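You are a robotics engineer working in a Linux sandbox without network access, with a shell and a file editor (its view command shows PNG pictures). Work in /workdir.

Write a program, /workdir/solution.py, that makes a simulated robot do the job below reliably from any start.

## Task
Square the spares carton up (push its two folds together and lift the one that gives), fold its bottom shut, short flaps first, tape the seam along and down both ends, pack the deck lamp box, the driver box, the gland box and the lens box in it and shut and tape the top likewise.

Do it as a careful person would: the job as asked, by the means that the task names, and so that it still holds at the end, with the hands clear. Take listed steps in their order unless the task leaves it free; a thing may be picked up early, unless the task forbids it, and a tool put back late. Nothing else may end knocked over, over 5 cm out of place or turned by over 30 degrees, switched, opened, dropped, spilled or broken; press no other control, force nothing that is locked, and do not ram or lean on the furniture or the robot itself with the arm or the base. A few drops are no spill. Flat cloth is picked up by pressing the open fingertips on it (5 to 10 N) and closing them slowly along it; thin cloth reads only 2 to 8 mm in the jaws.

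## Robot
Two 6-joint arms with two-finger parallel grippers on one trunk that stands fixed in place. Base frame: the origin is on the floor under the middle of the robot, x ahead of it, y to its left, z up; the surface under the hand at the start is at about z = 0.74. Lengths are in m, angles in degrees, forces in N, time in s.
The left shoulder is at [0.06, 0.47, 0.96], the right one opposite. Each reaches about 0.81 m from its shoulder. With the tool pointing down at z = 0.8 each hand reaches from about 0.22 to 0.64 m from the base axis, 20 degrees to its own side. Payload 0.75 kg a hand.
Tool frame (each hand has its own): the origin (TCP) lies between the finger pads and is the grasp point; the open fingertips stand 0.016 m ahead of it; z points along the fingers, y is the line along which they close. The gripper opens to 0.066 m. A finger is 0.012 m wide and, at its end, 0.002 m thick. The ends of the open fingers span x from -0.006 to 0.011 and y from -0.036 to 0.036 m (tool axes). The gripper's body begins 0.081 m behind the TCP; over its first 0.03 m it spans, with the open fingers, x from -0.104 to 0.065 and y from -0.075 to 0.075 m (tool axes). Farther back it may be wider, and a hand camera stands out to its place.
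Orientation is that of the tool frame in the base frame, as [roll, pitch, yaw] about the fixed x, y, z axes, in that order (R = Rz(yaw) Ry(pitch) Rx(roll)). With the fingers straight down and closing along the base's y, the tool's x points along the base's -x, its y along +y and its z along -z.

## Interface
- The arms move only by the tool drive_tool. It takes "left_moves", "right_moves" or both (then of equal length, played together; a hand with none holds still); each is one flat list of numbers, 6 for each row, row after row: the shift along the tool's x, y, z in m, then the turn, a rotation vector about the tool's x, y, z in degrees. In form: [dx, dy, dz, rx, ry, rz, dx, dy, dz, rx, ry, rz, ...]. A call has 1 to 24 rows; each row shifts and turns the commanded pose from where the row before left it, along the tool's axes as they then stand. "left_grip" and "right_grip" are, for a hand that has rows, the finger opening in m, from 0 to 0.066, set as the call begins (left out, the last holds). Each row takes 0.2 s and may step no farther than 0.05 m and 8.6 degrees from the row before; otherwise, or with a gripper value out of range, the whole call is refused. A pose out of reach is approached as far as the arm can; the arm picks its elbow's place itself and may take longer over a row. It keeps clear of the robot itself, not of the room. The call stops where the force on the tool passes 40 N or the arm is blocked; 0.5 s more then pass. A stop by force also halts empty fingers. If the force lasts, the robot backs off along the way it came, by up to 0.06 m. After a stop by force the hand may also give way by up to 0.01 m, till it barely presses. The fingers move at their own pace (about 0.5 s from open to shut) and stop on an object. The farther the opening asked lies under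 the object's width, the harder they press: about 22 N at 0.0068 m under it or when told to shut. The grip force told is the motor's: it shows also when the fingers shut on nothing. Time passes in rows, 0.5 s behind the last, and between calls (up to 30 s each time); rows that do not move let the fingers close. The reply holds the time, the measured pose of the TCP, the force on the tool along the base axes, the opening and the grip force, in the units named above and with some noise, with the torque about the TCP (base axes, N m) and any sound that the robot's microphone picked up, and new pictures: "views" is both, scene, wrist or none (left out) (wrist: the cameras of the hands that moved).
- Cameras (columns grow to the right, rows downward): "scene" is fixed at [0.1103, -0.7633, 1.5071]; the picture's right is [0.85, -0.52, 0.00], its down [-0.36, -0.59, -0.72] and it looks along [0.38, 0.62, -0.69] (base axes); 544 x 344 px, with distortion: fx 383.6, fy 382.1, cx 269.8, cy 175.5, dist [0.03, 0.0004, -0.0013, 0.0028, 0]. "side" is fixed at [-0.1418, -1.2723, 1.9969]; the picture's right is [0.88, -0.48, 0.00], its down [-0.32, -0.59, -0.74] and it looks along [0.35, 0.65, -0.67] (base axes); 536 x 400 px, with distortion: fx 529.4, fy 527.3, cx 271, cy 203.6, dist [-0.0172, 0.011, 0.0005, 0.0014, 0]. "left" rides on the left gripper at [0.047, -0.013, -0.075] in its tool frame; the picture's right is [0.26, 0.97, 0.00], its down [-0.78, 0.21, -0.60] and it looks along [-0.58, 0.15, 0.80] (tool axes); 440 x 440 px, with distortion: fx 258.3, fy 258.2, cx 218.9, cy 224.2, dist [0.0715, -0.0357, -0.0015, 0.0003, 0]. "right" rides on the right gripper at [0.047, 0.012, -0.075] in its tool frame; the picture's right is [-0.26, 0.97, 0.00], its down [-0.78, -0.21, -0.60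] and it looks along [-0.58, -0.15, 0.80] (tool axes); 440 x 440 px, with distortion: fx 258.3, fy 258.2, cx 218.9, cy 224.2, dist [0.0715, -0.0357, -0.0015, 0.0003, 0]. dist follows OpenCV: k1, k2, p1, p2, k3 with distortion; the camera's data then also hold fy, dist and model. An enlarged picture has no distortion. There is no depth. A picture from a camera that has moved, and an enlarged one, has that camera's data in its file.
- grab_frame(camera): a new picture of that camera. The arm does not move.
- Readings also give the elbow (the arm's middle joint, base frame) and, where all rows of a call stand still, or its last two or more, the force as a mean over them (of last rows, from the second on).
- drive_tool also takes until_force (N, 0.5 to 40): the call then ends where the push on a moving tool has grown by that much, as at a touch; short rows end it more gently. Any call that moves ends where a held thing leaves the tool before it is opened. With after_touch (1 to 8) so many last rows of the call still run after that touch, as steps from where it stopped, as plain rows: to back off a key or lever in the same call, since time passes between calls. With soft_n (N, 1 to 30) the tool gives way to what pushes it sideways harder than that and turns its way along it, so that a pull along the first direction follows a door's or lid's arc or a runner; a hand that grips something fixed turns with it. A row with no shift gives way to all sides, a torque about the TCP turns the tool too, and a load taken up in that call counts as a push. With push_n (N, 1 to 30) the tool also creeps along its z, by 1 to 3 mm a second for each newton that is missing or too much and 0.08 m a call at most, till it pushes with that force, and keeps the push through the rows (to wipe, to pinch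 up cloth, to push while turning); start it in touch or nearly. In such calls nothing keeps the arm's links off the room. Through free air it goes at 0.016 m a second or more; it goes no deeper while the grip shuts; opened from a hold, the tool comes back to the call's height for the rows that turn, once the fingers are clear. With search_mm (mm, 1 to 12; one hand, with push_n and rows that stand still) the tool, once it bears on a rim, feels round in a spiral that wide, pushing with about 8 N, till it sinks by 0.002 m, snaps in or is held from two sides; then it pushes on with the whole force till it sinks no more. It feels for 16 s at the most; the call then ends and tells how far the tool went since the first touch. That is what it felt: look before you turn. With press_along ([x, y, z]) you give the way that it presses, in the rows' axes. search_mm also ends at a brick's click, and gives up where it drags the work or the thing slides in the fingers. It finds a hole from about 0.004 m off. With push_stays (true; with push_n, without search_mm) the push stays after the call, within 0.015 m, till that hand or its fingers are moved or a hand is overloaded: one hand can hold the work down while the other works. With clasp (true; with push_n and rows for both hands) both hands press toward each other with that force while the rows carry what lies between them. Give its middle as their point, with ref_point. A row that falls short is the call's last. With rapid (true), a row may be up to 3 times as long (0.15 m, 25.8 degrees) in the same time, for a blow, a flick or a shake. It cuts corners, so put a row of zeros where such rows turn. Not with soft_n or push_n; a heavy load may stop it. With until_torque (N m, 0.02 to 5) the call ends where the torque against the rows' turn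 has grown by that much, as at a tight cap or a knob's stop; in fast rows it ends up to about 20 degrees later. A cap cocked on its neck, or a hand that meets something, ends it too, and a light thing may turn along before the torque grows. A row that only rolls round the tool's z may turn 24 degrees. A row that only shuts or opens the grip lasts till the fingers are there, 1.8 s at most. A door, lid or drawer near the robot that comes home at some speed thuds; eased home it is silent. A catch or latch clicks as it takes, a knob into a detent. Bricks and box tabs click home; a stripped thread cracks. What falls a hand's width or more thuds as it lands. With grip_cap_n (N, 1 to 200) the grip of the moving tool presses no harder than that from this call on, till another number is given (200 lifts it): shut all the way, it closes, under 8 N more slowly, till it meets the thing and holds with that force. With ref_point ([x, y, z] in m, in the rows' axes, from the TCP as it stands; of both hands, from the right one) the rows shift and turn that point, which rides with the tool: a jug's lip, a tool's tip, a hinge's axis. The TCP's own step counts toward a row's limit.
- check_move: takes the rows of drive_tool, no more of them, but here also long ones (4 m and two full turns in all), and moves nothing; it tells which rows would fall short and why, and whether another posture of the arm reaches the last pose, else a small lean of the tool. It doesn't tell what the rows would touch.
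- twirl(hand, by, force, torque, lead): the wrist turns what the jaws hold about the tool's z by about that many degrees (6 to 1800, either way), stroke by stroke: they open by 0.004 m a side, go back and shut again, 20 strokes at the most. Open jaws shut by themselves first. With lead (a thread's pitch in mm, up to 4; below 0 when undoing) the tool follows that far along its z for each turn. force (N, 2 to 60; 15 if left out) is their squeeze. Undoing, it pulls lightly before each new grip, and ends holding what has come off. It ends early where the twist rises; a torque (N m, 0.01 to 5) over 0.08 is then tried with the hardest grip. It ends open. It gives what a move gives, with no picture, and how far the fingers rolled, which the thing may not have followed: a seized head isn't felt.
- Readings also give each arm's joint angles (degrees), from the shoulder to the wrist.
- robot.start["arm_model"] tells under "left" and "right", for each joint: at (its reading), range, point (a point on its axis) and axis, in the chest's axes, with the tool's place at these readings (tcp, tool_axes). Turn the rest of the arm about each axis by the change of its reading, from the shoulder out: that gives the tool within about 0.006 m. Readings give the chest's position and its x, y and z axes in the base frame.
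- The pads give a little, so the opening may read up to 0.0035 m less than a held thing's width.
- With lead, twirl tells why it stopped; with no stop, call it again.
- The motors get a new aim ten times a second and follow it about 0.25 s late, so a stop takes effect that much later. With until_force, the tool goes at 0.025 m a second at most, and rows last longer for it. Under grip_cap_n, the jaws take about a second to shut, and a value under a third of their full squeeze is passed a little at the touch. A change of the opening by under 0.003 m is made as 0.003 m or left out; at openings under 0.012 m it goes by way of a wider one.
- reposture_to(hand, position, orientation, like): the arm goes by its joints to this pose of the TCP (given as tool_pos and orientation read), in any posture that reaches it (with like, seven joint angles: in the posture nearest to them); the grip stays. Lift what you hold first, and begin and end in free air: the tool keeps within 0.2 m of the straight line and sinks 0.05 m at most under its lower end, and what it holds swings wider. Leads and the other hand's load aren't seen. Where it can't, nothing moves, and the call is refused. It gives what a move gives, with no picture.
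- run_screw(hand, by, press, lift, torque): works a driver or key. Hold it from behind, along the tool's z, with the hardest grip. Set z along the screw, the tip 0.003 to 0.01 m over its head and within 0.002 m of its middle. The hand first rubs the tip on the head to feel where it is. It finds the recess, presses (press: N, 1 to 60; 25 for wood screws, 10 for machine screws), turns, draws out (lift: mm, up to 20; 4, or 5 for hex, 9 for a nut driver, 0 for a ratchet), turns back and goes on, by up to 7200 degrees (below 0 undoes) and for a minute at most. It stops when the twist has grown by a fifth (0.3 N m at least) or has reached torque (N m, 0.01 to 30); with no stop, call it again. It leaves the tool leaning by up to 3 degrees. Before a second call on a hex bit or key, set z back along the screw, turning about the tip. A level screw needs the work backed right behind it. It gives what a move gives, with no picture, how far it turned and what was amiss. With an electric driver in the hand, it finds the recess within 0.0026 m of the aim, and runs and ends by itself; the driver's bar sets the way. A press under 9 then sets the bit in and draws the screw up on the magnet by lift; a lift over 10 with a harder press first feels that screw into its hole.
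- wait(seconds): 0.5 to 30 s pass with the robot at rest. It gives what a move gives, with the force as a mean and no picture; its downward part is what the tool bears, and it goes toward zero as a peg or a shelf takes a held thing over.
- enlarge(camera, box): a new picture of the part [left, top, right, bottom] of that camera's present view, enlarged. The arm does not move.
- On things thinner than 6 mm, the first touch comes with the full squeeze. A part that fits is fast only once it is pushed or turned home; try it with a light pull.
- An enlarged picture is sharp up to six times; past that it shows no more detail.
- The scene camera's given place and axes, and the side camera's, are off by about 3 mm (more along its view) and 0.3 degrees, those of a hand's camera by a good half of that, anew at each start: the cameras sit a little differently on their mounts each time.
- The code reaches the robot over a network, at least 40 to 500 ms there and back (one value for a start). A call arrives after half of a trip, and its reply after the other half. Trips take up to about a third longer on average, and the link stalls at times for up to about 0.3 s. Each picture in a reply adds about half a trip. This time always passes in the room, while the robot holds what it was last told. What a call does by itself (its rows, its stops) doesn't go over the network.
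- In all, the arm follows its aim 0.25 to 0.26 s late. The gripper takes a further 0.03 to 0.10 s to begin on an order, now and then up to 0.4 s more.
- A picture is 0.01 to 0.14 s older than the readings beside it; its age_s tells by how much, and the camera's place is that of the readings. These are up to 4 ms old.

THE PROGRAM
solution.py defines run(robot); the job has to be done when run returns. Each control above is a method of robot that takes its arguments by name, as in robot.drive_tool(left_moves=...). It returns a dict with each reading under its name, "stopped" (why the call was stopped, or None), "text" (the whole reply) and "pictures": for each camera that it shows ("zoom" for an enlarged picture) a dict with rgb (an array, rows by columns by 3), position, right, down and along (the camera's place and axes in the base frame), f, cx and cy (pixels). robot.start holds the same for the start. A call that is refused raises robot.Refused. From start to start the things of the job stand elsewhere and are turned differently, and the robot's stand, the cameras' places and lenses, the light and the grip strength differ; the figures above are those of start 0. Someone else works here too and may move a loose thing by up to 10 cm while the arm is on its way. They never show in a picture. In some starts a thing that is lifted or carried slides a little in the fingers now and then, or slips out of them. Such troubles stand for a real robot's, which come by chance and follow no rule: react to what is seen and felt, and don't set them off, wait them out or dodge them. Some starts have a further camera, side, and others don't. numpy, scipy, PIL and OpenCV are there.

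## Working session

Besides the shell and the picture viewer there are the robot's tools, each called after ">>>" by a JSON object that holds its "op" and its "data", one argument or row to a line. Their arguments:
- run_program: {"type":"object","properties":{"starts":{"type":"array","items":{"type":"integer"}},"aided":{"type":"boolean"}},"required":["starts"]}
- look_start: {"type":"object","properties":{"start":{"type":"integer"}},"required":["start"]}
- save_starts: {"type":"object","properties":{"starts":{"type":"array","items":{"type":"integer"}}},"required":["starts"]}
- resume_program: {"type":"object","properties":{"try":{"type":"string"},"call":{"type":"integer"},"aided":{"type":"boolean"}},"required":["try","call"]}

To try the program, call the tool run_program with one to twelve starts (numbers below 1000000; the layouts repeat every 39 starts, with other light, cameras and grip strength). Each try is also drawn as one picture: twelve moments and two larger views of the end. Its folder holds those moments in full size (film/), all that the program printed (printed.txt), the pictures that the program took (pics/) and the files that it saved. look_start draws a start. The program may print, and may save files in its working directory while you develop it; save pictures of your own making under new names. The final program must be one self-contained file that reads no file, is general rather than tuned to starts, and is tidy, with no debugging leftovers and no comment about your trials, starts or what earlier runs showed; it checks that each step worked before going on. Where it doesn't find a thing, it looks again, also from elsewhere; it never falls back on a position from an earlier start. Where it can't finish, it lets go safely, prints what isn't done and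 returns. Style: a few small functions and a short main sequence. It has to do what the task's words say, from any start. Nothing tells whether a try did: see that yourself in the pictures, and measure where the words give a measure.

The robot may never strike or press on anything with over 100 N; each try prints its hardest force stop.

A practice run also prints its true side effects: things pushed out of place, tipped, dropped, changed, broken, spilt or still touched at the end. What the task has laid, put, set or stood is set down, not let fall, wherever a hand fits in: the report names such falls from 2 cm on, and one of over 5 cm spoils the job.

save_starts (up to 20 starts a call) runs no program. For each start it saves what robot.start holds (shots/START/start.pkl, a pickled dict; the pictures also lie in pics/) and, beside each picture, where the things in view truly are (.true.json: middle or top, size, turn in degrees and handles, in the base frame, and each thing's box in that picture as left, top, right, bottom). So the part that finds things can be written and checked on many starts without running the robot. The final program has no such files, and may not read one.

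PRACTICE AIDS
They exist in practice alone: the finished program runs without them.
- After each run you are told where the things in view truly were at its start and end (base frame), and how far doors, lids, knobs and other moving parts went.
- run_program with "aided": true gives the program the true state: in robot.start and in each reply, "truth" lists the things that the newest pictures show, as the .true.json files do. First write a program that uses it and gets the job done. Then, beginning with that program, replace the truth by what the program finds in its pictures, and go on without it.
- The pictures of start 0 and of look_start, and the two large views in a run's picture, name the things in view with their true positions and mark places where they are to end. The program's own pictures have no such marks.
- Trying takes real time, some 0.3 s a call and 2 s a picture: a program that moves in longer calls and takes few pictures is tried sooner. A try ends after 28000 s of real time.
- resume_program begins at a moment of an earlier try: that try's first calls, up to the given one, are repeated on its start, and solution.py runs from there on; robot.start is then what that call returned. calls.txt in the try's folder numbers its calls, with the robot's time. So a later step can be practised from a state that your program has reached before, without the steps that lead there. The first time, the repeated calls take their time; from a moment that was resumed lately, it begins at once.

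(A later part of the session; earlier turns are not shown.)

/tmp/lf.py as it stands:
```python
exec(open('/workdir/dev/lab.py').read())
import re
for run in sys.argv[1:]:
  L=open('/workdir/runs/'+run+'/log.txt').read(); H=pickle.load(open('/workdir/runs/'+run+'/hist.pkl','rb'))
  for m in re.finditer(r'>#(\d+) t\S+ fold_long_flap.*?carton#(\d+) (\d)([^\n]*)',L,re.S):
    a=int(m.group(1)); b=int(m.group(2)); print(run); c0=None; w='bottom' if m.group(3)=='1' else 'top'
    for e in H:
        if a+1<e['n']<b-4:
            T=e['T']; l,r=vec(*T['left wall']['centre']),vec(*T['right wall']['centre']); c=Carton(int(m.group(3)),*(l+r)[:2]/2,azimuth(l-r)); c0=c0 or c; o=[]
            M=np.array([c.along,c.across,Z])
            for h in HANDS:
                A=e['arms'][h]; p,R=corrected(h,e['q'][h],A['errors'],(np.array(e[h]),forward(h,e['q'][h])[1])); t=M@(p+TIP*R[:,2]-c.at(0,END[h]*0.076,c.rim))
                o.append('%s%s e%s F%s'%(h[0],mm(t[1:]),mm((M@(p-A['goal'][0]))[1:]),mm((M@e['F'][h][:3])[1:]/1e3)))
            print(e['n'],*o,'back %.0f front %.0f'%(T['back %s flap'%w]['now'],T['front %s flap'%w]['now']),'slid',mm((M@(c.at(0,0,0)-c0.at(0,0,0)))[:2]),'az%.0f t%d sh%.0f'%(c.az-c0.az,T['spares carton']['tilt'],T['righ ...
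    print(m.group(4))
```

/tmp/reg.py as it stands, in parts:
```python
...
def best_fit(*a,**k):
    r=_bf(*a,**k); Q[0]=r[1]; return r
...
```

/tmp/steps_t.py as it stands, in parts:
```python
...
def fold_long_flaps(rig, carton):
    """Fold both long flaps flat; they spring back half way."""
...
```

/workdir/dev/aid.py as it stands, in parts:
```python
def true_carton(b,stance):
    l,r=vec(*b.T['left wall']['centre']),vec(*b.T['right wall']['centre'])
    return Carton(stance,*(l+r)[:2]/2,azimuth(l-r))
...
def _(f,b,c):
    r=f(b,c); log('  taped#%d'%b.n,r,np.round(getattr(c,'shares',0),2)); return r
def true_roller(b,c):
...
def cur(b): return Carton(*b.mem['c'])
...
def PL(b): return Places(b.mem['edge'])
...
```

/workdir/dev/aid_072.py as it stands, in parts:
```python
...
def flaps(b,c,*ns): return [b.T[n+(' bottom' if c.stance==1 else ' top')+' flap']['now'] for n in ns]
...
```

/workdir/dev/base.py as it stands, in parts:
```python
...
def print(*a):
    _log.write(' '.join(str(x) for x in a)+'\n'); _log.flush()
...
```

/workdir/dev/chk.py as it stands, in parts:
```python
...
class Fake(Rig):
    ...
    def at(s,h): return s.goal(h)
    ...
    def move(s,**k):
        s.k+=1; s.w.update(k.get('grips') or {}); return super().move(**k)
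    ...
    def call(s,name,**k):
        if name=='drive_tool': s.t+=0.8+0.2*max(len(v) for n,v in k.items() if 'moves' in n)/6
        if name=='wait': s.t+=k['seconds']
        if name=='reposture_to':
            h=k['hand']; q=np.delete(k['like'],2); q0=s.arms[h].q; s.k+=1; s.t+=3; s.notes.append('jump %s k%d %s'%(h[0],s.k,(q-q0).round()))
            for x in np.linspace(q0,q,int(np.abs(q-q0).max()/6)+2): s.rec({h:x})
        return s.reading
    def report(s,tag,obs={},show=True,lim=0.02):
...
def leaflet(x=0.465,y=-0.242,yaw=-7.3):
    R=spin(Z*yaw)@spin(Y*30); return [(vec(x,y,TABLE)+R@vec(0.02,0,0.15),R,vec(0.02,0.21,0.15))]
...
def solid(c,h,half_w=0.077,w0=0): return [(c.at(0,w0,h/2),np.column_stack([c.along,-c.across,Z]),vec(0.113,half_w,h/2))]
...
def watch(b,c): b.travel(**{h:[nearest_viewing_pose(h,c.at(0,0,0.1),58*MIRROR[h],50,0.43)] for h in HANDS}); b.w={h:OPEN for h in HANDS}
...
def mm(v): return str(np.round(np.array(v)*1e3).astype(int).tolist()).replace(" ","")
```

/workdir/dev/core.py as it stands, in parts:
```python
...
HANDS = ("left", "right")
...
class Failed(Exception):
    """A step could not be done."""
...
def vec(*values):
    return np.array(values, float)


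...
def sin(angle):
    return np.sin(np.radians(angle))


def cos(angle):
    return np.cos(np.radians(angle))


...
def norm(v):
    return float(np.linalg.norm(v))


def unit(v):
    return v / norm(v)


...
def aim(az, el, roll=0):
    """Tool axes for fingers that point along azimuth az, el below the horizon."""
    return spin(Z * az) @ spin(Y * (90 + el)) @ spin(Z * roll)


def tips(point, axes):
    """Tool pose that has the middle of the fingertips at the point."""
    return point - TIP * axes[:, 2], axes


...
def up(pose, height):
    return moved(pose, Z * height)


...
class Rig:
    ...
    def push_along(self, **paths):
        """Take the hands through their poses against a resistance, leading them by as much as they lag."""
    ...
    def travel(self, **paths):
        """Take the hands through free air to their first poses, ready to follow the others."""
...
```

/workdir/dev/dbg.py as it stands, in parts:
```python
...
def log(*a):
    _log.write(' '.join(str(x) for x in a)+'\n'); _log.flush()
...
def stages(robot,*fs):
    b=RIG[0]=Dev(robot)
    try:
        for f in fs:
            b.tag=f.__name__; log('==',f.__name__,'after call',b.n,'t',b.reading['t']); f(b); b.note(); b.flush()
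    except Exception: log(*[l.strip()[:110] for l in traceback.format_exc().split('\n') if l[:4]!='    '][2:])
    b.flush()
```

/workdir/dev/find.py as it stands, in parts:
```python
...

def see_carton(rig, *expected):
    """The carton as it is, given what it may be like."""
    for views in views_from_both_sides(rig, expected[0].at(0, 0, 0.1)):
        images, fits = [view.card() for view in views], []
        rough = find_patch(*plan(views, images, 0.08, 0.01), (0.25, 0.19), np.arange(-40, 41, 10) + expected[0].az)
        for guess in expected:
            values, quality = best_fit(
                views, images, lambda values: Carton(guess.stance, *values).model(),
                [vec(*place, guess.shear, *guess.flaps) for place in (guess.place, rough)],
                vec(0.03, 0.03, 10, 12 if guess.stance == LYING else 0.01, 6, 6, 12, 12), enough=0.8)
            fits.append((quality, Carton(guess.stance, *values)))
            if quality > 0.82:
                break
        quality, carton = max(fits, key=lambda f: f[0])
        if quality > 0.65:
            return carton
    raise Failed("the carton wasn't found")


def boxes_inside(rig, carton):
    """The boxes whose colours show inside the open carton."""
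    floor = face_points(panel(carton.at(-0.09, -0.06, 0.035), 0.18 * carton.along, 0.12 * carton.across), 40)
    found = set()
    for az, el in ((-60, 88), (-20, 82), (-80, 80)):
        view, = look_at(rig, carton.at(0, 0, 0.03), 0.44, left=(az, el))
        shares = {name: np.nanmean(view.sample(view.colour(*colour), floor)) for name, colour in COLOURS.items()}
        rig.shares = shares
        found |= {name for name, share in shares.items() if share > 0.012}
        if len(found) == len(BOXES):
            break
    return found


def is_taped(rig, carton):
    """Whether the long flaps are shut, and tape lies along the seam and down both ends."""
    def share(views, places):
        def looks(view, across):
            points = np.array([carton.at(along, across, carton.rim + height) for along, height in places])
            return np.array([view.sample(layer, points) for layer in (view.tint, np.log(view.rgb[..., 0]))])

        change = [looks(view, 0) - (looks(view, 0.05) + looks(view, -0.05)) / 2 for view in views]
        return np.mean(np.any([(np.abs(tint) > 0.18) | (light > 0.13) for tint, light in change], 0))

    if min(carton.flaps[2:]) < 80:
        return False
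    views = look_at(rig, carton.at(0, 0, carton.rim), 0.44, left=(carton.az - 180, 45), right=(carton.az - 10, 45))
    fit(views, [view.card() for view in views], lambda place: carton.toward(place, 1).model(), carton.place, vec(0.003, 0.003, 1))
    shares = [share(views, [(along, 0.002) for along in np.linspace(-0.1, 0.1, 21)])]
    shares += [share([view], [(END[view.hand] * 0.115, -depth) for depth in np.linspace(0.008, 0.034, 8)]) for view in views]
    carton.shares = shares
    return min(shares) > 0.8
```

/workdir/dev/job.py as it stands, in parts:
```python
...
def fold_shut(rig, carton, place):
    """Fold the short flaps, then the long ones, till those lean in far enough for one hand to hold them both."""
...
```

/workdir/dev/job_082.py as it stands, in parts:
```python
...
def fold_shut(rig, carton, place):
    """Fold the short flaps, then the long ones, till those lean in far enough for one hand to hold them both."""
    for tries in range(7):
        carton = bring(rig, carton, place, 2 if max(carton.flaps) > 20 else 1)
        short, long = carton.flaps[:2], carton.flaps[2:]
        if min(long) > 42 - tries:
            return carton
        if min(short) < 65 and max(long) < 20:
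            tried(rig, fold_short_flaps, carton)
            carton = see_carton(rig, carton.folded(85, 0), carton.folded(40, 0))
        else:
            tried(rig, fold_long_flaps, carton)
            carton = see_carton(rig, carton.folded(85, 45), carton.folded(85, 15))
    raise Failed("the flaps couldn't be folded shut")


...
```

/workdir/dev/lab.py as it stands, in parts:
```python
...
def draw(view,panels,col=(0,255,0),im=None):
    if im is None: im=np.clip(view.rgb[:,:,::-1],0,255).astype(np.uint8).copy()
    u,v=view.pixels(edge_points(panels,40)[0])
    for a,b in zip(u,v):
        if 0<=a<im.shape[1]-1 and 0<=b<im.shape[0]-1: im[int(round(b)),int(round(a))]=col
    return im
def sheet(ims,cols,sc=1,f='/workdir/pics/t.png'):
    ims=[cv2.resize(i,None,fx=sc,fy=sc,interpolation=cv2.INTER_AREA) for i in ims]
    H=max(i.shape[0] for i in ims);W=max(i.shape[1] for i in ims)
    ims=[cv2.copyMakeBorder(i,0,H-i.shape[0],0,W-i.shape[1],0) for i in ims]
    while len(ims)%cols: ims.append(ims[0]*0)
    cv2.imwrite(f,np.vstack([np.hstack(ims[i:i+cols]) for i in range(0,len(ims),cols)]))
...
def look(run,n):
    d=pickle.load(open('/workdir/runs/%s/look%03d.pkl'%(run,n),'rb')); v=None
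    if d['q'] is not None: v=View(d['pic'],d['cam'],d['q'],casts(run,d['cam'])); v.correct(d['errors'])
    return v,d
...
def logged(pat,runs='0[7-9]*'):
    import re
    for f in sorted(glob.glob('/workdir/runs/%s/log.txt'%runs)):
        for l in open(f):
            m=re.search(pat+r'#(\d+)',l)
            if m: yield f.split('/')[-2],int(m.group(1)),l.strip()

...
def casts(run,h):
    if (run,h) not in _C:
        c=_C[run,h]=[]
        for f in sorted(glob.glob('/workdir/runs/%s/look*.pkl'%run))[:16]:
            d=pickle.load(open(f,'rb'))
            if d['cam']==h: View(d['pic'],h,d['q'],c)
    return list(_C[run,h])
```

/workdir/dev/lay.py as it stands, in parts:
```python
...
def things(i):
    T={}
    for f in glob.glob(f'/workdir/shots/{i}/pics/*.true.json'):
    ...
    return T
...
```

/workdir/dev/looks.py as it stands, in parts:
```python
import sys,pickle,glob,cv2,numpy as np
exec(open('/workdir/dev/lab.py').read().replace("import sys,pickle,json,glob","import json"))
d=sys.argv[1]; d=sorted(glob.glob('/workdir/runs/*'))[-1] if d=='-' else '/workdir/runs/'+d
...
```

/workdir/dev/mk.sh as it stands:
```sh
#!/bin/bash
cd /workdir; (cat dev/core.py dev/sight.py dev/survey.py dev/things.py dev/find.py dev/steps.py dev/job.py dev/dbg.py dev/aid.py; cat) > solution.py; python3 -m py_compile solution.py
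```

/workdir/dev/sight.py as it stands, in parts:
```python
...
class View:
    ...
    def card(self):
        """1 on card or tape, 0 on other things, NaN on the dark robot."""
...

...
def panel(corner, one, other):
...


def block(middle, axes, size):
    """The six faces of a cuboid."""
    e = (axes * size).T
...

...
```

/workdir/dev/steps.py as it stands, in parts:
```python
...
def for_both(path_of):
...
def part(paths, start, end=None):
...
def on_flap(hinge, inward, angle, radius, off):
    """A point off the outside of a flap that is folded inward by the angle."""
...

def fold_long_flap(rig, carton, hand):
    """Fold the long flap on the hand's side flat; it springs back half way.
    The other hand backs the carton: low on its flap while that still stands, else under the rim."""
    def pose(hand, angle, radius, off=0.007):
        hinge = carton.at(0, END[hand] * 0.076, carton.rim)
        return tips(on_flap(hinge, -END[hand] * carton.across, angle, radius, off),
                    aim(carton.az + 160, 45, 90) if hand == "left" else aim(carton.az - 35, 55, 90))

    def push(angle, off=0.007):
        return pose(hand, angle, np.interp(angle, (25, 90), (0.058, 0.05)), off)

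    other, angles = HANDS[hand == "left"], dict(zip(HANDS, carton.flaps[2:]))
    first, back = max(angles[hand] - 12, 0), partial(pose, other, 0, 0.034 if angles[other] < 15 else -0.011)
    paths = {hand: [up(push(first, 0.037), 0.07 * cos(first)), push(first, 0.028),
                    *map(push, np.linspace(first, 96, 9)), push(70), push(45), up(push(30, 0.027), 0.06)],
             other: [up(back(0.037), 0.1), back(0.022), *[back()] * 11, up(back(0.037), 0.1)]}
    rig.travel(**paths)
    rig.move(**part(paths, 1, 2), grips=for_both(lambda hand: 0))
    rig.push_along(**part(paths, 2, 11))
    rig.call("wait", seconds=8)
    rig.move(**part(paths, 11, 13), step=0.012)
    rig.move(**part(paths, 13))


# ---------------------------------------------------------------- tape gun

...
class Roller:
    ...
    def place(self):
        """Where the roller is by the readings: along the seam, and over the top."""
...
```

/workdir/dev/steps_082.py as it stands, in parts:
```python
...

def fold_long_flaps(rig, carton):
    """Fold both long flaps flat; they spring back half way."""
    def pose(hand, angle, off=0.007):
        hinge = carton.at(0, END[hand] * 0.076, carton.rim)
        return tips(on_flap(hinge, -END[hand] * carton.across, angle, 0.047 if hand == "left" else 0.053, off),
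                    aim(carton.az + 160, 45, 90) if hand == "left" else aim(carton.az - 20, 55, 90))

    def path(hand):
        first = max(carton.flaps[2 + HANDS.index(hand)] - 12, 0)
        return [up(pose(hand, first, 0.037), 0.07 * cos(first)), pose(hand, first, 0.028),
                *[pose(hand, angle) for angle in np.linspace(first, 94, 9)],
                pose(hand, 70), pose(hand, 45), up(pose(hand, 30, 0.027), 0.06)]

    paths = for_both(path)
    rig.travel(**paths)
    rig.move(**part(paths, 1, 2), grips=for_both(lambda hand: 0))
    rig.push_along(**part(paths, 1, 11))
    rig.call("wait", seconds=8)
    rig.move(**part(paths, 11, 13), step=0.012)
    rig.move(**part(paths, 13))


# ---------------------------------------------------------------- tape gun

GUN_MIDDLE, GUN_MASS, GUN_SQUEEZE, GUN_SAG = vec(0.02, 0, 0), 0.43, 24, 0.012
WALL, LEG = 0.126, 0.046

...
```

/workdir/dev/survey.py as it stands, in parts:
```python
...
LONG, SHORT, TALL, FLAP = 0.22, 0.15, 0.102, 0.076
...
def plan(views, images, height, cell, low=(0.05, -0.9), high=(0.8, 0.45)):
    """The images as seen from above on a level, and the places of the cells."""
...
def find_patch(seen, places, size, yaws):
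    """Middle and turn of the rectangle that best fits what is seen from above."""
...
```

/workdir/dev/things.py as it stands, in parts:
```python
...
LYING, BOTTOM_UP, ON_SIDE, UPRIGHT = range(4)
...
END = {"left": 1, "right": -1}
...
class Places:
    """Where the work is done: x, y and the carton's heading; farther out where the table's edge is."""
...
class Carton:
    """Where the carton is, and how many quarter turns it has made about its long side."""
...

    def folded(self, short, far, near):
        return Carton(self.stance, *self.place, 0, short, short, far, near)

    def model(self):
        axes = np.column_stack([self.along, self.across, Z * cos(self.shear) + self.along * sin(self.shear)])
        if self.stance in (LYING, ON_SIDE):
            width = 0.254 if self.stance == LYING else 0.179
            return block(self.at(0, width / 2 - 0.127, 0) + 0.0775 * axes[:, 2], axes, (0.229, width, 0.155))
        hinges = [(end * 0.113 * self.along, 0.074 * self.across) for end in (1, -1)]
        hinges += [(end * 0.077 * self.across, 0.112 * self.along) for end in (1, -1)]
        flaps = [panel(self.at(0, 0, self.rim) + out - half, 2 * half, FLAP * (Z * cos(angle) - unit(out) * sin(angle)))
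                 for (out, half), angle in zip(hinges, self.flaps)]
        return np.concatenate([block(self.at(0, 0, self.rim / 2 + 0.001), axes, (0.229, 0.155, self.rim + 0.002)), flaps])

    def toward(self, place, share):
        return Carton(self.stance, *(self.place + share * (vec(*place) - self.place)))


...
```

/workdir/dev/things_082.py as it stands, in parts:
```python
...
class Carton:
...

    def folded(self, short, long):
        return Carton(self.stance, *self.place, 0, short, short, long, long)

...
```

```bash
cd /workdir; cp dev/steps.py dev/steps_087.py; cp dev/job.py dev/job_087.py; python3 - <<'EOF'
s=open('dev/steps.py').read()
a=s.index('def fold_long_flap'); b=s.index('# ---------------------------------------------------------------- tape gun')
s=s[:a]+'''def fold_long_flaps(rig, carton):
    """Fold both long flaps flat; they spring back half way. Lest the carton slide, they are first bent in turn,
    each while the other hand backs the other flap near its crease."""
    def pose(hand, angle, radius, off=0.007):
        hinge = carton.at(0, END[hand] * 0.076, carton.rim)
        return tips(on_flap(hinge, -END[hand] * carton.across, angle, radius, off),
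                    aim(carton.az + LAZ, 45, 90) if hand == "left" else aim(carton.az - 35, 55, 90))

    def path(hand):
        first = max(carton.flaps[2 + HANDS.index(hand)] - 5, 0)
        bend = [(max(angle, first), 0.058) for angle in (0, 12, 23, 34, 45)]
        rows = [(first + 6, 0.034)] * 5 + bend if hand == "left" else bend + [(max(40, first), 0.028)] * 5
        rows += [(max(angle, first), 0.05) for angle in (42, 56, 70, 83, 96, 70, 45)]
        return [up(pose(hand, first, 0.05, 0.037), 0.07 * cos(first)), pose(hand, *rows[0], 0.028),
                *[pose(hand, *row) for row in rows], up(pose(hand, 30, 0.05, 0.027), 0.06)]

    paths = for_both(path)
    rig.travel(**paths)
    rig.move(**part(paths, 1, 2), grips=for_both(lambda hand: 0))
    rig.push_along(**part(paths, 2, -3))
    rig.call("wait", seconds=8)
    rig.move(**part(paths, -3, -1), step=0.012)
    rig.move(**part(paths, -1))


'''+s[b:]
open('dev/steps.py','w').write(s)
s=open('dev/things.py').read()
s=s.replace('''    def folded(self, short, far, near):
        return Carton(self.stance, *self.place, 0, short, short, far, near)''','''    def folded(self, short, long):
        return Carton(self.stance, *self.place, 0, short, short, long, long)''')
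open('dev/things.py','w').write(s)
EOF
cp dev/job_082.py dev/job.py; sed -i 's/folded(85,/folded(88,/g' dev/job.py
cat > /tmp/c5.py <<'EOF'
exec(open('/workdir/dev/chk.py').read())
for LAZ in (150,145,135):
 for e in (0.17,0.3):
  for st in (1,3):
   for d in ((-0.02,0,-4),(0.02,0,4),(0.01,-0.03,0)):
    c=Carton(st,*Places(e).taping+d); b=Fake(); watch(b,c); b.S=[]; b.notes=[]; b.k=0
    try: fold_long_flaps(b,c)
    except Failed as x: print('FAILED',x)
    b.S=[s for s in b.S if s[3]>1]
    b.notes=[n.split('[')[0] for n in b.notes]; r=b.report('',{'c':solid(c,c.rim),**({'leaf':leaflet()} if e<0.19 else {})},show=False)
    print(LAZ,e,st,d[2],{k:round(v[0]*1e3) for k,v in r.items() if v[0]<0.02 and 'tip-c' not in k})
EOF
python3 /tmp/c5.py | grep -v '{}'
```

```text
FAILED a place is out of the left arm's reach
150 0.17 1 4 {'l reach': 12, 'Lhand-c': 13}
FAILED a place is out of the left arm's reach
150 0.17 3 -4 {'Lhand-c': 13}
150 0.17 3 4 {'l joint': 14, 'Lhand-c': 13}
FAILED a place is out of the left arm's reach
150 0.3 1 -4 {'l reach': 16, 'Lhand-c': 13}
150 0.3 1 4 {'l reach': 13, 'Lhand-c': 13}
FAILED a place is out of the left arm's reach
150 0.3 3 -4 {'l joint': 12, 'Lhand-c': 13}
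150 0.3 3 4 {'l joint': 19, 'Lhand-c': 13}
150 0.3 3 0 {'l joint': 16, 'l reach': 10, 'Lhand-c': 13}
FAILED a place is out of the left arm's reach
FAILED a place is out of the left arm's reach
FAILED a place is out of the left arm's reach
145 0.17 3 -4 {'l joint': 19, 'l reach': 10, 'Lhand-c': 13}
145 0.17 3 4 {'l joint': 10, 'Lhand-c': 13}
FAILED a place is out of the left arm's reach
FAILED a place is out of the left arm's reach
FAILED a place is out of the left arm's reach
FAILED a place is out of the left arm's reach
145 0.3 3 -4 {'l reach': 19, 'Lhand-c': 13}
145 0.3 3 4 {'l joint': 15, 'Lhand-c': 13}
FAILED a place is out of the left arm's reach
FAILED a place is out of the left arm's reach
FAILED a place is out of the left arm's reach
FAILED a place is out of the left arm's reach
FAILED a place is out of the left arm's reach
FAILED a place is out of the left arm's reach
FAILED a place is out of the left arm's reach
FAILED a place is out of the left arm's reach
FAILED a place is out of the left arm's reach
FAILED a place is out of the left arm's reach
FAILED a place is out of the left arm's reach
FAILED a place is out of the left arm's reach
FAILED a place is out of the left arm's reach
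```

```bash
cd /workdir; sed -i 's/carton.az + LAZ/carton.az + 160/' dev/steps.py; sed -i 's/for LAZ in (150,145,135)/for LAZ in (160,)/; s/((-0.02,0,-4),(0.02,0,4),(0.01,-0.03,0))/((-0.02,0,-4),(0.02,0,-4),(0.01,-0.03,0),(0.01,-0.015,-3))/' /tmp/c5.py; python3 /tmp/c5.py | grep -v '{}'; cat <<'EOF' | dev/mk.sh
def t1(b):
    b.quiet=False; log('LONG',b.n); fold_shut(b,cur(b),PL(b).taping)
def run(robot): stages(robot,t1)
EOF
```

```text
160 0.17 1 -4 {'Lhand-c': 13}
FAILED a place is out of the left arm's reach
FAILED a place is out of the left arm's reach
FAILED a place is out of the left arm's reach
160 0.17 3 -4 {'l joint': 15, 'Lhand-c': 13}
160 0.17 3 -4 {'l joint': 16, 'Lhand-c': 13}
160 0.17 3 0 {'l joint': 20, 'Lhand-c': 13}
160 0.17 3 -3 {'Lhand-c': 13}
160 0.3 1 -4 {'Lhand-c': 13}
FAILED a place is out of the left arm's reach
FAILED a place is out of the left arm's reach
FAILED a place is out of the left arm's reach
160 0.3 3 -4 {'Lhand-c': 13}
160 0.3 3 -4 {'Lhand-c': 13}
160 0.3 3 0 {'Lhand-c': 13}
160 0.3 3 -3 {'Lhand-c': 13}
```

>>> {"op": "resume_program", "data": {
  "try": "085_start149",
  "call": 182,
  "aided": true
}}

```text
start 149: the program ran to its end; ended at 464 s after 82 calls; force stops 0; side effects: none; picture: runs/088_start149/film.png
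truly, at the start (base frame, m): spares carton middle [0.447, -0.157, 0.742], turned -83.0 degrees; deck lamp box middle [0.496, 0.138, 0.761], turned 96.0 degrees; spares carton inside top [0.403, -0.162, 0.818], turned -83.0 degrees; driver box middle [0.637, 0.247, 0.755], turned 37.0 degrees; gland box middle [0.405, 0.18, 0.756], turned -146.0 degrees; lens box middle [0.511, 0.032, 0.753], turned -110.0 degrees; spares carton front bottom flap middle [0.359, -0.168, 0.742], turned to 0.0 degrees (shut 90.0, open 0.0); spares carton left bottom flap middle [0.359, -0.133, 0.748], turned to 0.0 degrees (shut 90.0, open 0.0); spares carton back bottom flap middle [0.377, -0.317, 0.751], turned to 0.0 degrees (shut 90.0, open 0.0); spares carton left wall middle [0.443, -0.122, 0.748], turned to 2.0 degrees (shut 90.0, open 0.0); spares carton back wall middle [0.466, -0.306, 0.751], turned to 178.0 degrees (shut 90.0, open 0.0); spares carton right bottom flap middle [0.386, -0.351, 0.744], turned to -0.0 degrees (shut 90.0, open 0.0); spares carton right wall middle [0.47, -0.341, 0.744], turned to 2.0 degrees (shut 90.0, open 0.0); spares carton left top flap middle [0.527, -0.112, 0.748], turned to 0.0 degrees (shut 90.0, open 0.0); spares carton front top flap middle [0.535, -0.146, 0.742], turned to 0.0 degrees (shut 90.0, open 0.0); spares carton back top flap middle [0.554, -0.295, 0.751], turned to 0.0 degrees (shut 90.0, open 0.0)
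truly, at the end (base frame, m): spares carton middle [0.341, -0.125, 0.866], turned -65.0 degrees; deck lamp box middle [0.492, 0.28, 0.761], turned -1.0 degrees; spares carton inside top [0.41, -0.093, 0.911], turned -65.0 degrees; driver box middle [0.346, 0.28, 0.755], turned -91.0 degrees; gland box middle [0.423, 0.263, 0.756], turned -160.0 degrees; lens box middle [0.556, 0.288, 0.753], turned -108.0 degrees; spares carton left bottom flap middle [0.379, -0.029, 0.912], turned to 91.8 degrees (shut 90.0, open 0.0); spares carton front bottom flap middle [0.352, -0.12, 0.953], turned to 19.1 degrees (shut 90.0, open 0.0); spares carton left wall middle [0.364, 0.006, 0.866], turned to 87.4 degrees (shut 90.0, open 0.0); spares carton right bottom flap middle [0.444, -0.162, 0.911], turned to 92.6 degrees (shut 90.0, open 0.0); spares carton back bottom flap middle [0.457, -0.078, 0.943], turned to 46.6 degrees (shut 90.0, open 0.0); spares carton right wall middle [0.459, -0.197, 0.866], turned to 87.4 degrees (shut 90.0, open 0.0); spares carton left top flap middle [0.364, 0.006, 0.782], turned to 0.0 degrees (shut 90.0, open 0.0); spares carton back wall middle [0.482, -0.066, 0.866], turned to 92.6 degrees (shut 90.0, open 0.0); spares carton front top flap middle [0.34, -0.125, 0.778], turned to -0.1 degrees (shut 90.0, open 0.0); spares carton right top flap middle [0.459, -0.197, 0.782], turned to -0.0 degrees (shut 90.0, open 0.0)
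truly, parts that move: spares carton front bottom flap turns from 90 (shut) to 0 (open) degrees: 0 at the start, 0 to 43.3 on the way, 19.1 at the end; spares carton left bottom flap turns from 90 (shut) to 0 (open) degrees: 0 at the start, 0 to 92 on the way, 91.8 at the end; spares carton back bottom flap turns from 90 (shut) to 0 (open) degrees: 0 at the start, 0 to 81.1 on the way, 46.6 at the end; spares carton left wall turns from 90 (shut) to 0 (open) degrees: 2 at the start, 2 to 89.8 on the way, 87.4 at the end; spares carton back wall turns from 90 (shut) to 0 (open) degrees: 178 at the start, 90.2 to 178 on the way, 92.6 at the end; spares carton right bottom flap turns from 90 (shut) to 0 (open) degrees: -0 at the start, -0 to 92.9 on the way, 92.6 at the end; spares carton right wall turns from 90 (shut) to 0 (open) degrees: 2 at the start, 2 to 89.8 on the way, 87.4 at the end; spares carton left top flap turns from 90 (shut) to 0 (open) degrees: 0 at the start, 0 to 0 on the way, 0 at the end
```

```bash
cd /workdir; python3 /tmp/lf.py 088_start149
```

```text
088_start149
184 l[30,39] e[-1,2] F[0,2] r[-21,59] e[0,1] F[1,3] back 0 front 0 slid [0,0] az0 t90 sh90
185 l[14,35] e[1,1] F[3,-1] r[0,58] e[-2,0] F[-5,-1] back 2 front 2 slid [0,-2] az2 t90 sh87
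186 l[6,35] e[4,1] F[1,0] r[4,58] e[-2,-1] F[-7,-1] back 7 front 6 slid [-1,6] az2 t90 sh87
187 l[2,35] e[8,1] F[5,0] r[10,56] e[-4,-1] F[-11,0] back 10 front 12 slid [0,11] az3 t90 sh87
188 l[2,35] e[13,1] F[7,0] r[19,53] e[-4,0] F[-11,1] back 11 front 21 slid [-1,13] az3 t90 sh87
189 l[1,35] e[17,1] F[8,0] r[31,47] e[-3,1] F[-10,3] back 11 front 32 slid [-1,13] az3 t90 sh87
190 l[-3,60] e[10,3] F[4,-2] r[12,32] e[0,7] F[0,3] back 9 front 24 slid [-1,9] az3 t89 sh87
191 l[-1,58] e[8,3] F[2,1] r[6,20] e[-2,1] F[-2,4] back 9 front 19 slid [-1,12] az3 t90 sh87
192 l[0,58] e[7,2] F[1,-1] r[7,25] e[-2,-1] F[-1,-2] back 8 front 18 slid [-1,12] az3 t90 sh87
193 l[-3,59] e[14,3] F[6,1] r[8,27] e[-2,1] F[-3,-2] back 10 front 18 slid [-1,11] az4 t90 sh87
194 l[-7,60] e[16,5] F[7,2] r[9,28] e[-2,2] F[-4,4] back 13 front 21 slid [-1,11] az3 t89 sh87
195 l[-18,60] e[18,9] F[7,3] r[9,25] e[-2,1] F[-3,4] back 23 front 22 slid [-1,10] az4 t90 sh87
196 l[-32,55] e[15,12] F[6,4] r[9,26] e[-3,1] F[-7,0] back 36 front 22 slid [-1,9] az3 t90 sh87
197 l[-42,47] e[11,13] F[4,6] r[10,25] e[-3,0] F[-8,1] back 47 front 22 slid [-1,9] az3 t90 sh87
198 l[-48,40] e[3,11] F[-1,6] r[17,42] e[-3,0] F[-8,0] back 55 front 22 slid [-1,18] az3 t90 sh87
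199 l[-44,40] e[1,8] F[-1,3] r[16,41] e[-2,-1] F[-7,0] back 54 front 21 slid [-1,20] az3 t91 sh87
200 l[-47,35] e[9,9] F[3,5] r[19,36] e[-3,1] F[-10,2] back 59 front 28 slid [-3,24] az4 t90 sh88
201 l[-51,34] e[14,9] F[5,3] r[20,35] e[-2,3] F[-10,2] back 61 front 30 slid [-4,25] az5 t90 sh88
202 l[-66,23] e[10,8] F[2,6] r[29,29] e[0,7] F[-7,7] back 74 front 43 slid [-4,25] az5 t90 sh88
203 l[-78,24] e[0,9] F[1,4] r[23,25] e[2,9] F[0,11] back 69 front 41 slid [-3,30] az5 t90 sh88
204 l[-82,23] e[-1,8] F[-1,3] r[10,22] e[1,7] F[3,0] back 69 front 25 slid [-4,41] az5 t90 sh87
205 l[-93,14] e[-1,9] F[0,5] r[2,7] e[-1,1] F[-7,2] back 72 front 21 slid [-5,51] az6 t90 sh87
206 l[-95,13] e[-1,8] F[-1,4] r[3,11] e[-1,-1] F[-1,-4] back 72 front 20 slid [-6,52] az6 t90 sh87
207 l[-100,3] e[0,9] F[0,5] r[1,4] e[0,1] F[0,3] back 79 front 20 slid [-7,57] az6 t90 sh87
208 l[-102,-1] e[-1,6] F[0,5] r[-1,1] e[-1,-1] F[-1,1] back 81 front 20 slid [-6,58] az6 t90 sh87
209 l[-80,42] e[0,2] F[0,-3] r[-19,40] e[0,0] F[5,0] back 47 front 19 slid [-7,56] az6 t90 sh87
 [422,-79] 127.6 [88 88 45 43] q0.85 err [-1,5] 0.1 | bbf 47 fbf 19 lbf 92 rbf 93 rw 87
```

```bash
cd /workdir; cp dev/steps_087.py dev/steps.py; cp dev/job_087.py dev/job.py; python3 - <<'EOF'
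s=open('dev/things.py').read()
s=s.replace('''    def folded(self, short, long):
        return Carton(self.stance, *self.place, 0, short, short, long, long)''','''    def folded(self, short, far, near):
        return Carton(self.stance, *self.place, 0, short, short, far, near)''')
open('dev/things.py','w').write(s)
s=open('dev/steps.py').read()
a=s.index('def fold_long_flap'); b=s.index('# ---------------------------------------------------------------- tape gun')
s=s[:a]+'''def fold_long_flap(rig, carton, hand):
    """Fold the long flap on the hand's side flat; it springs back half way.
    The other hand backs the carton: low on its flap while that still stands, else under the rim."""
    def pose(hand, radius, angle, off=0.007):
        hinge = carton.at(0, END[hand] * 0.076, carton.rim)
        return tips(on_flap(hinge, -END[hand] * carton.across, angle, radius, off),
                    aim(carton.az + 150 + angle / 9, 33 + angle / 8, 90) if hand == "left" else aim(carton.az - 35, 55, 90))

    other, angles = HANDS[hand == "left"], dict(zip(HANDS, carton.flaps[2:]))
    first, (radius, backing) = max(angles[hand] - 12, 0), (0.055, 0.032) if angles[other] < 15 else (0.046, -0.011)
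    push, back = partial(pose, hand, radius), partial(pose, other, backing, 0)
    paths = {hand: [up(push(first, 0.03), 0.06 * cos(first)), push(first, 0.022),
                    *map(push, np.linspace(first, 96, 9)), push(70), push(45), up(push(30, 0.027), 0.06)],
             other: [up(back(0.03), 0.08), back(0.022), *[back()] * 11, up(back(0.03), 0.08)]}
    rig.travel(**paths)
    rig.move(**part(paths, 1, 2), grips=for_both(lambda hand: 0))
    rig.push_along(**part(paths, 2, 11))
    rig.call("wait", seconds=8)
    rig.move(**part(paths, 11, 13), step=0.012)
    rig.move(**part(paths, 13))


'''+s[b:]
open('dev/steps.py','w').write(s)
EOF
cat > /tmp/c5.py <<'EOF'
exec(open('/workdir/dev/chk.py').read())
for e in (0.17,0.3):
  for st in (1,3):
   for d in ((-0.02,0,-4),(0.02,0,-4),(0.01,-0.03,0),(0.01,-0.015,-3),(0,0.03,5)):
    c=Carton(st,*Places(e).taping+d); b=Fake()
    for h,cc in (('right',c.folded(88,0,0)),('left',c.folded(88,0,50))):
        watch(b,c); b.S=[]; b.notes=[]; b.k=0
        try: fold_long_flap(b,cc,h)
        except Failed as x: print('FAILED',x)
        b.S=[s for s in b.S if s[3]>1]
        r=b.report('',{'c':solid(c,c.rim),**({'leaf':leaflet()} if e<0.19 else {})},show=False)
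        print(e,st,d,h,{k:round(v[0]*1e3) for k,v in r.items() if v[0]<0.012 and 'tip-c' not in k})
EOF
python3 /tmp/c5.py | grep -v '{}'
cat > /tmp/sc.py <<'EOF'
exec(open('/workdir/dev/lab.py').read())
src=open('/workdir/dev/aid.py').read(); exec(src[:src.index('Q=[0]')])
class B: pass
def before(run,n,k):
    ns=sorted(int(f[-7:-4]) for f in glob.glob('/workdir/runs/%s/look*.pkl'%run)); return [x for x in ns if x<=n][-k:]
ims=[]
for a in sys.argv[1:]:
    run,n,st=a.split(':'); st=int(st); vs=[look(run,k) for k in before(run,int(n),2)]; b=B(); b.T=T=vs[-1][1]['T']; c=true_carton(b,st); views=[v for v,_ in vs]
    w='bottom' if st==1 else 'top'; print(a,'true',mm(c.place[:2]),'%.0f'%c.az,[T['%s %s flap'%(s,w)]['now'] for s in ('left','right','back','front')])
    for fl in ((0,15),(0,50),(50,15),(50,50),(15,50),(90,90)) if st%2 else ():
        g=c.folded(88,*fl)
        val,q=best_fit(views,[v.card() for v in views],lambda values:Carton(st,*values).model(),[vec(*g.place+(0.005,0.005,1),0,*g.flaps)],vec(0.03,0.03,10,0.01,6,6,12,12))
        print('   ',fl,np.round(val[6:]),'q%.2f'%q,mm(val[:2]-c.place[:2]))
    ims+=[draw(v,c.folded(88,*[T['%s %s flap'%(s,w)]['now'] for s in ('back','front')]).model()) for v in views]
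sheet(ims,4,0.8)
EOF
grep -h "carton#" runs/088_start149/log.txt runs/087_start149/log.txt | cut -c1-120; grep -B1 "taped.*False" runs/082_start{134,154}/log.txt | cut -c1-200
```

```text
0.17 1 (0.02, 0, -4) right {'l reach': 3}
0.17 1 (0.02, 0, -4) left {'l reach': 5}
0.17 1 (0.01, -0.03, 0) right {'l joint': 9, 'l reach': 6}
0.17 1 (0.01, -0.03, 0) left {'l joint': 12}
0.17 1 (0.01, -0.015, -3) right {'l reach': 4}
0.17 1 (0.01, -0.015, -3) left {'l joint': 9}
0.17 3 (-0.02, 0, -4) left {'Rtip-platform': 8}
0.3 1 (0.02, 0, -4) right {'l reach': 10}
0.3 1 (0.02, 0, -4) left {'l joint': 9}
0.3 1 (0.01, -0.03, 0) right {'l joint': 11}
0.3 1 (0.01, -0.015, -3) right {'l joint': 8}
0.3 1 (0.01, -0.015, -3) left {'l joint': 11}
  carton#214 1 [422,-79] 127.6 [88 88 45 43] q0.85 err [-1,5] 0.1 | bbf 47 fbf 19 lbf 92 rbf 93 rw 87
  carton#224 1 [415,-92] 115.8 [88 88 45 18] q0.84 err [1,4] 0.8 | bbf 47 fbf 19 lbf 92 rbf 93 rw 87
  carton#234 1 [414,-92] 115.6 [88 88 45 18] q0.84 err [1,4] 0.7 | bbf 47 fbf 19 lbf 92 rbf 93 rw 87
  carton#244 1 [415,-92] 115.7 [88 88 45 18] q0.84 err [1,3] 0.7 | bbf 47 fbf 19 lbf 92 rbf 93 rw 87
  carton#254 1 [412,-92] 115.9 [88 88 45 18] q0.84 err [1,4] 0.6 | bbf 47 fbf 19 lbf 92 rbf 93 rw 87
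  carton#264 1 [413,-92] 115.5 [88 88 45 18] q0.83 err [1,4] 0.4 | bbf 47 fbf 19 lbf 92 rbf 93 rw 87
  carton#204 1 [386,-106] 125.6 [88 88  1 49] q0.92 err [2,4] 0.0 | fbf 48 lbf 92 rbf 93 rw 87
  carton#229 1 [384,-103] 128.5 [87 85 52 52] q0.92 err [2,5] 0.1 | bbf 53 fbf 48 lbf 92 rbf 93 rw 87
  carton#239 1 [376,-110] 115.5 [87 86 49 48] q0.86 err [3,3] 0.5 | bbf 53 fbf 48 lbf 92 rbf 93 rw 87
  carton#249 1 [378,-109] 116.2 [87 86 50 48] q0.87 err [3,2] 0.4 | bbf 53 fbf 48 lbf 92 rbf 93 rw 87
runs/082_start134/log.txt-  carton#350 1 [327,-131] 114.4 [83 85 48 45] q0.87 err [8,1] 0.1 | bbf 90 fbf 90 lbf 90 rbf 90 rw 90
runs/082_start134/log.txt:  taped#350 False 0
--
runs/082_start154/log.txt-  carton#249 1 [318,-114] 113.1 [82 84 47 83] q0.91 err [-1,2] 0.2 | bbf 90 fbf 90 lbf 90 rbf 90 rw 90
runs/082_start154/log.txt:  taped#249 False 0
```

```bash
cd /workdir; python3 /tmp/sc.py 088_start149:214:1 087_start149:204:1 087_start149:229:1 082_start134:350:1 082_start154:249:1 082_start132:154:1
```

```text
088_start149:214:1 true [423,-84] 128 [91.8, 92.7, 46.8, 19.3]
    (0, 15) [44. 22.] q0.85 [0,6]
    (0, 50) [44. 43.] q0.85 [0,6]
    (50, 15) [45. 23.] q0.85 [0,6]
    (50, 50) [45. 43.] q0.85 [0,5]
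    (15, 50) [44. 43.] q0.85 [0,5]
    (90, 90) [90. 90.] q0.72 [-1,4]
087_start149:204:1 true [384,-110] 126 [91.9, 92.8, 1.5, 48.3]
    (0, 15) [ 1. 46.] q0.91 [2,4]
    (0, 50) [ 1. 49.] q0.92 [2,4]
    (50, 15) [ 1. 47.] q0.91 [2,4]
    (50, 50) [ 1. 50.] q0.91 [2,4]
    (15, 50) [ 1. 50.] q0.92 [2,4]
    (90, 90) [90. 90.] q0.59 [0,9]
087_start149:229:1 true [382,-108] 128 [91.8, 92.6, 52.9, 48.2]
    (0, 15) [51. 48.] q0.93 [2,5]
    (0, 50) [10. 52.] q0.82 [1,4]
    (50, 15) [52. 49.] q0.93 [2,5]
    (50, 50) [52. 52.] q0.92 [2,5]
    (15, 50) [52. 52.] q0.93 [2,5]
    (90, 90) [90. 90.] q0.86 [1,5]
082_start134:350:1 true [319,-132] 114 [89.7, 89.7, 89.9, 89.5]
    (0, 15) [-7. 40.] q0.68 [9,1]
    (0, 50) [-11.  44.] q0.69 [9,1]
    (50, 15) [49.  9.] q0.85 [8,0]
    (50, 50) [49. 44.] q0.85 [8,1]
    (15, 50) [49. 44.] q0.86 [8,1]
    (90, 90) [90. 90.] q0.87 [9,0]
082_start154:249:1 true [320,-116] 113 [89.9, 89.9, 90.1, 90.2]
    (0, 15) [48. 31.] q0.84 [0,2]
    (0, 50) [48. 40.] q0.85 [0,3]
    (50, 15) [49. 33.] q0.85 [0,2]
    (50, 50) [49. 85.] q0.89 [0,1]
    (15, 50) [48. 40.] q0.84 [0,2]
    (90, 90) [90. 90.] q0.90 [0,1]
082_start132:154:1 true [398,-46] 90 [0.2, 0.1, 0.0, 0.2]
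    (0, 15) [-0.  2.] q0.70 [0,-8]
    (0, 50) [-0.  4.] q0.69 [0,-8]
    (50, 15) [29. 22.] q0.51 [0,-9]
    (50, 50) [28. 46.] q0.51 [0,-9]
    (15, 50) [ 0. 21.] q0.69 [0,-8]
    (90, 90) [90. 90.] q0.37 [13,-13]
```

View /workdir/pics/t.png

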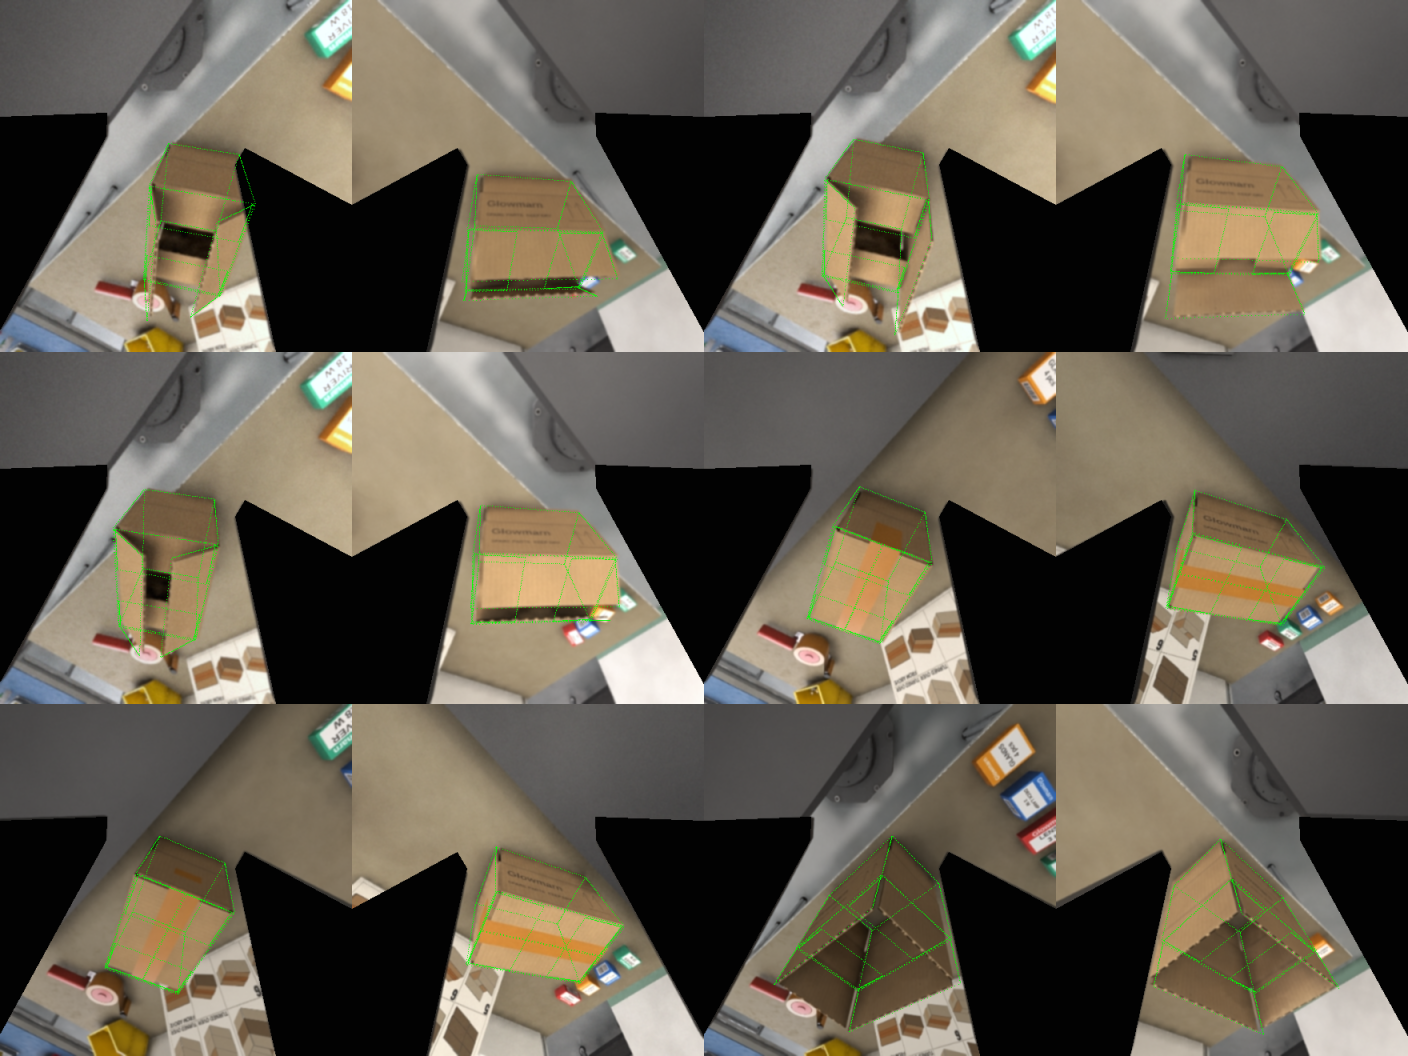

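```bash
cd /workdir; python3 - <<'EOF'
s=open('dev/things.py').read()
a=s.index('    def model(self):'); b=s.index('    def toward')
s=s[:a]+'''    def model(self):
        across, rise = (self.along * sin(self.shear) + axis * cos(self.shear) for axis in (self.across, Z))
        if self.stance in (LYING, ON_SIDE):
            width = 0.254 if self.stance == LYING else 0.179
            return block(self.at(0, width / 2 - 0.127, 0) + 0.0775 * rise,
                         np.column_stack([self.along, self.across, rise]), (0.229, width, 0.155))
        hinges = [(end * 0.113 * self.along, 0.074 * across) for end in (1, -1)]
        hinges += [(end * 0.077 * across, 0.112 * self.along) for end in (1, -1)]
        flaps = [panel(self.at(0, 0, self.rim) + out - half, 2 * half, FLAP * (Z * cos(angle) - unit(out) * sin(angle)))
                 for (out, half), angle in zip(hinges, self.flaps)]
        body = block(self.at(0, 0, self.rim / 2 + 0.001), np.column_stack([self.along, across, Z]), (0.229, 0.155, self.rim + 0.002))
        return np.concatenate([body, flaps])

'''+s[b:]
open('dev/things.py','w').write(s)
s=open('dev/find.py').read()
a=s.index('def see_carton'); b=s.index('def boxes_inside')
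s=s[:a]+'''def see_carton(rig, *expected):
    """The carton as it is, given what it may be like."""
    def fitted(guess):
        values, quality = best_fit(
            views, images, lambda values: Carton(guess.stance, *values).model(),
            [vec(*place, guess.shear, *guess.flaps) for place in (guess.place, rough)],
            vec(0.03, 0.03, 10, 12 if guess.stance == LYING else 2, 6, 6, 12, 12), enough=0.8)
        return Carton(guess.stance, *values), quality

    for views in views_from_both_sides(rig, expected[0].at(0, 0, 0.1)):
        images = [view.card() for view in views]
        rough = find_patch(*plan(views, images, 0.08, 0.01), (0.25, 0.19), np.arange(-40, 41, 10) + expected[0].az)
        carton, quality = max(map(fitted, expected), key=lambda f: f[1])
        if quality > 0.65:
            return carton
    raise Failed("the carton wasn't found")


'''+s[b:]
s=s.replace('''    if min(carton.flaps[2:]) < 80:
        return False
    views = look_at''','''    carton = carton.folded(88, 90, 90)
    views = look_at''').replace('''"""Whether the long flaps are shut, and tape lies along the seam and down both ends."""''','''"""Whether tape lies along the shut seam and down both ends."""''')
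s=s.replace("    carton.shares = shares\n","    rig.shares = shares\n")
open('dev/find.py','w').write(s)
s=open('dev/aid.py').read()
s=s.replace("np.round(getattr(c,'shares',0),2)","np.round(b.shares,2)")
open('dev/aid.py','w').write(s)
EOF
cat > /tmp/reg3.py <<'EOF'
import sys,re,time,os
exec(open('/workdir/dev/lab.py').read())
src=open('/workdir/dev/aid.py').read(); exec(src[:src.index('Q=[0]')])
Q=[0]; _bf=best_fit
def best_fit(*a,**k):
    r=_bf(*a,**k); Q[0]=r[1]; return r
class B: pass
def before(run,n,k):
    ns=sorted(int(f[-7:-4]) for f in glob.glob('/workdir/runs/%s/look*.pkl'%run)); return [x for x in ns if x<=n][-k:]
R={}
items=list(logged('carton',sys.argv[1]))+[('082_start132',n,'carton#1 1 [398,-46] 90 [0 0 0 0] q0.6') for n in (154,157,160)]
for run,n,l in items:
    vs=[look(run,k) for k in before(run,n,2)]; m=re.match(r'carton#\d+ (\d) \[(.*?)\] (\S+) (\[.*?\]|\S+) q(\S+)',l); s=int(m.group(1))
    if s%2==0: continue
    b=B(); b.T=vs[-1][1]['T']; t=true_carton(b,s)
    pl=vec(*eval(m.group(2)))/1e3; fl=[float(x) for x in m.group(4).strip('[]').split()]
    g=Carton(s,*pl+0.006,float(m.group(3))+2,*([0]+fl if s%2 else fl))
    views_from_both_sides=lambda r,t:[[v for v,_ in vs]]
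    try: c=see_carton(None,g)
    except Failed: print(run,l,'FAIL q%.2f'%Q[0],flush=True); continue
    R.setdefault((s,max(fl)>20),[]).append((float(m.group(5)),Q[0],norm(pl-t.place[:2])*1e3,norm((c.place-t.place)[:2])*1e3,abs(float(m.group(3))-t.az),abs(c.az-t.az),abs(abs(c.shear)-abs(b.T['right wall']['now']-90))))
    if Q[0]<0.75: print(run,l[:50],'now q%.2f shear %.1f'%(Q[0],c.shear))
for k,v in R.items(): print(k,len(v),'q old/new, pos, az, shear',np.mean(v,0).round(2),np.min(v,0)[:2].round(2))
EOF
export OMP_NUM_THREADS=1; time python3 /tmp/reg3.py '082*'
```

```text
(1, False) 21 q old/new, pos, az, shear [0.81 0.88 3.82 4.1  0.48 0.52 0.42] [0.49 0.77]
(1, True) 37 q old/new, pos, az, shear [0.88 0.87 4.6  4.51 0.58 0.56 0.72] [0.77 0.78]
(3, False) 28 q old/new, pos, az, shear [0.93 0.9  3.57 3.85 0.47 0.45 0.28] [0.85 0.81]
(3, True) 37 q old/new, pos, az, shear [0.93 0.93 4.26 4.36 0.41 0.43 0.66] [0.85 0.87]
real	0m47.332s
user	0m46.986s
sys	0m0.218s
```

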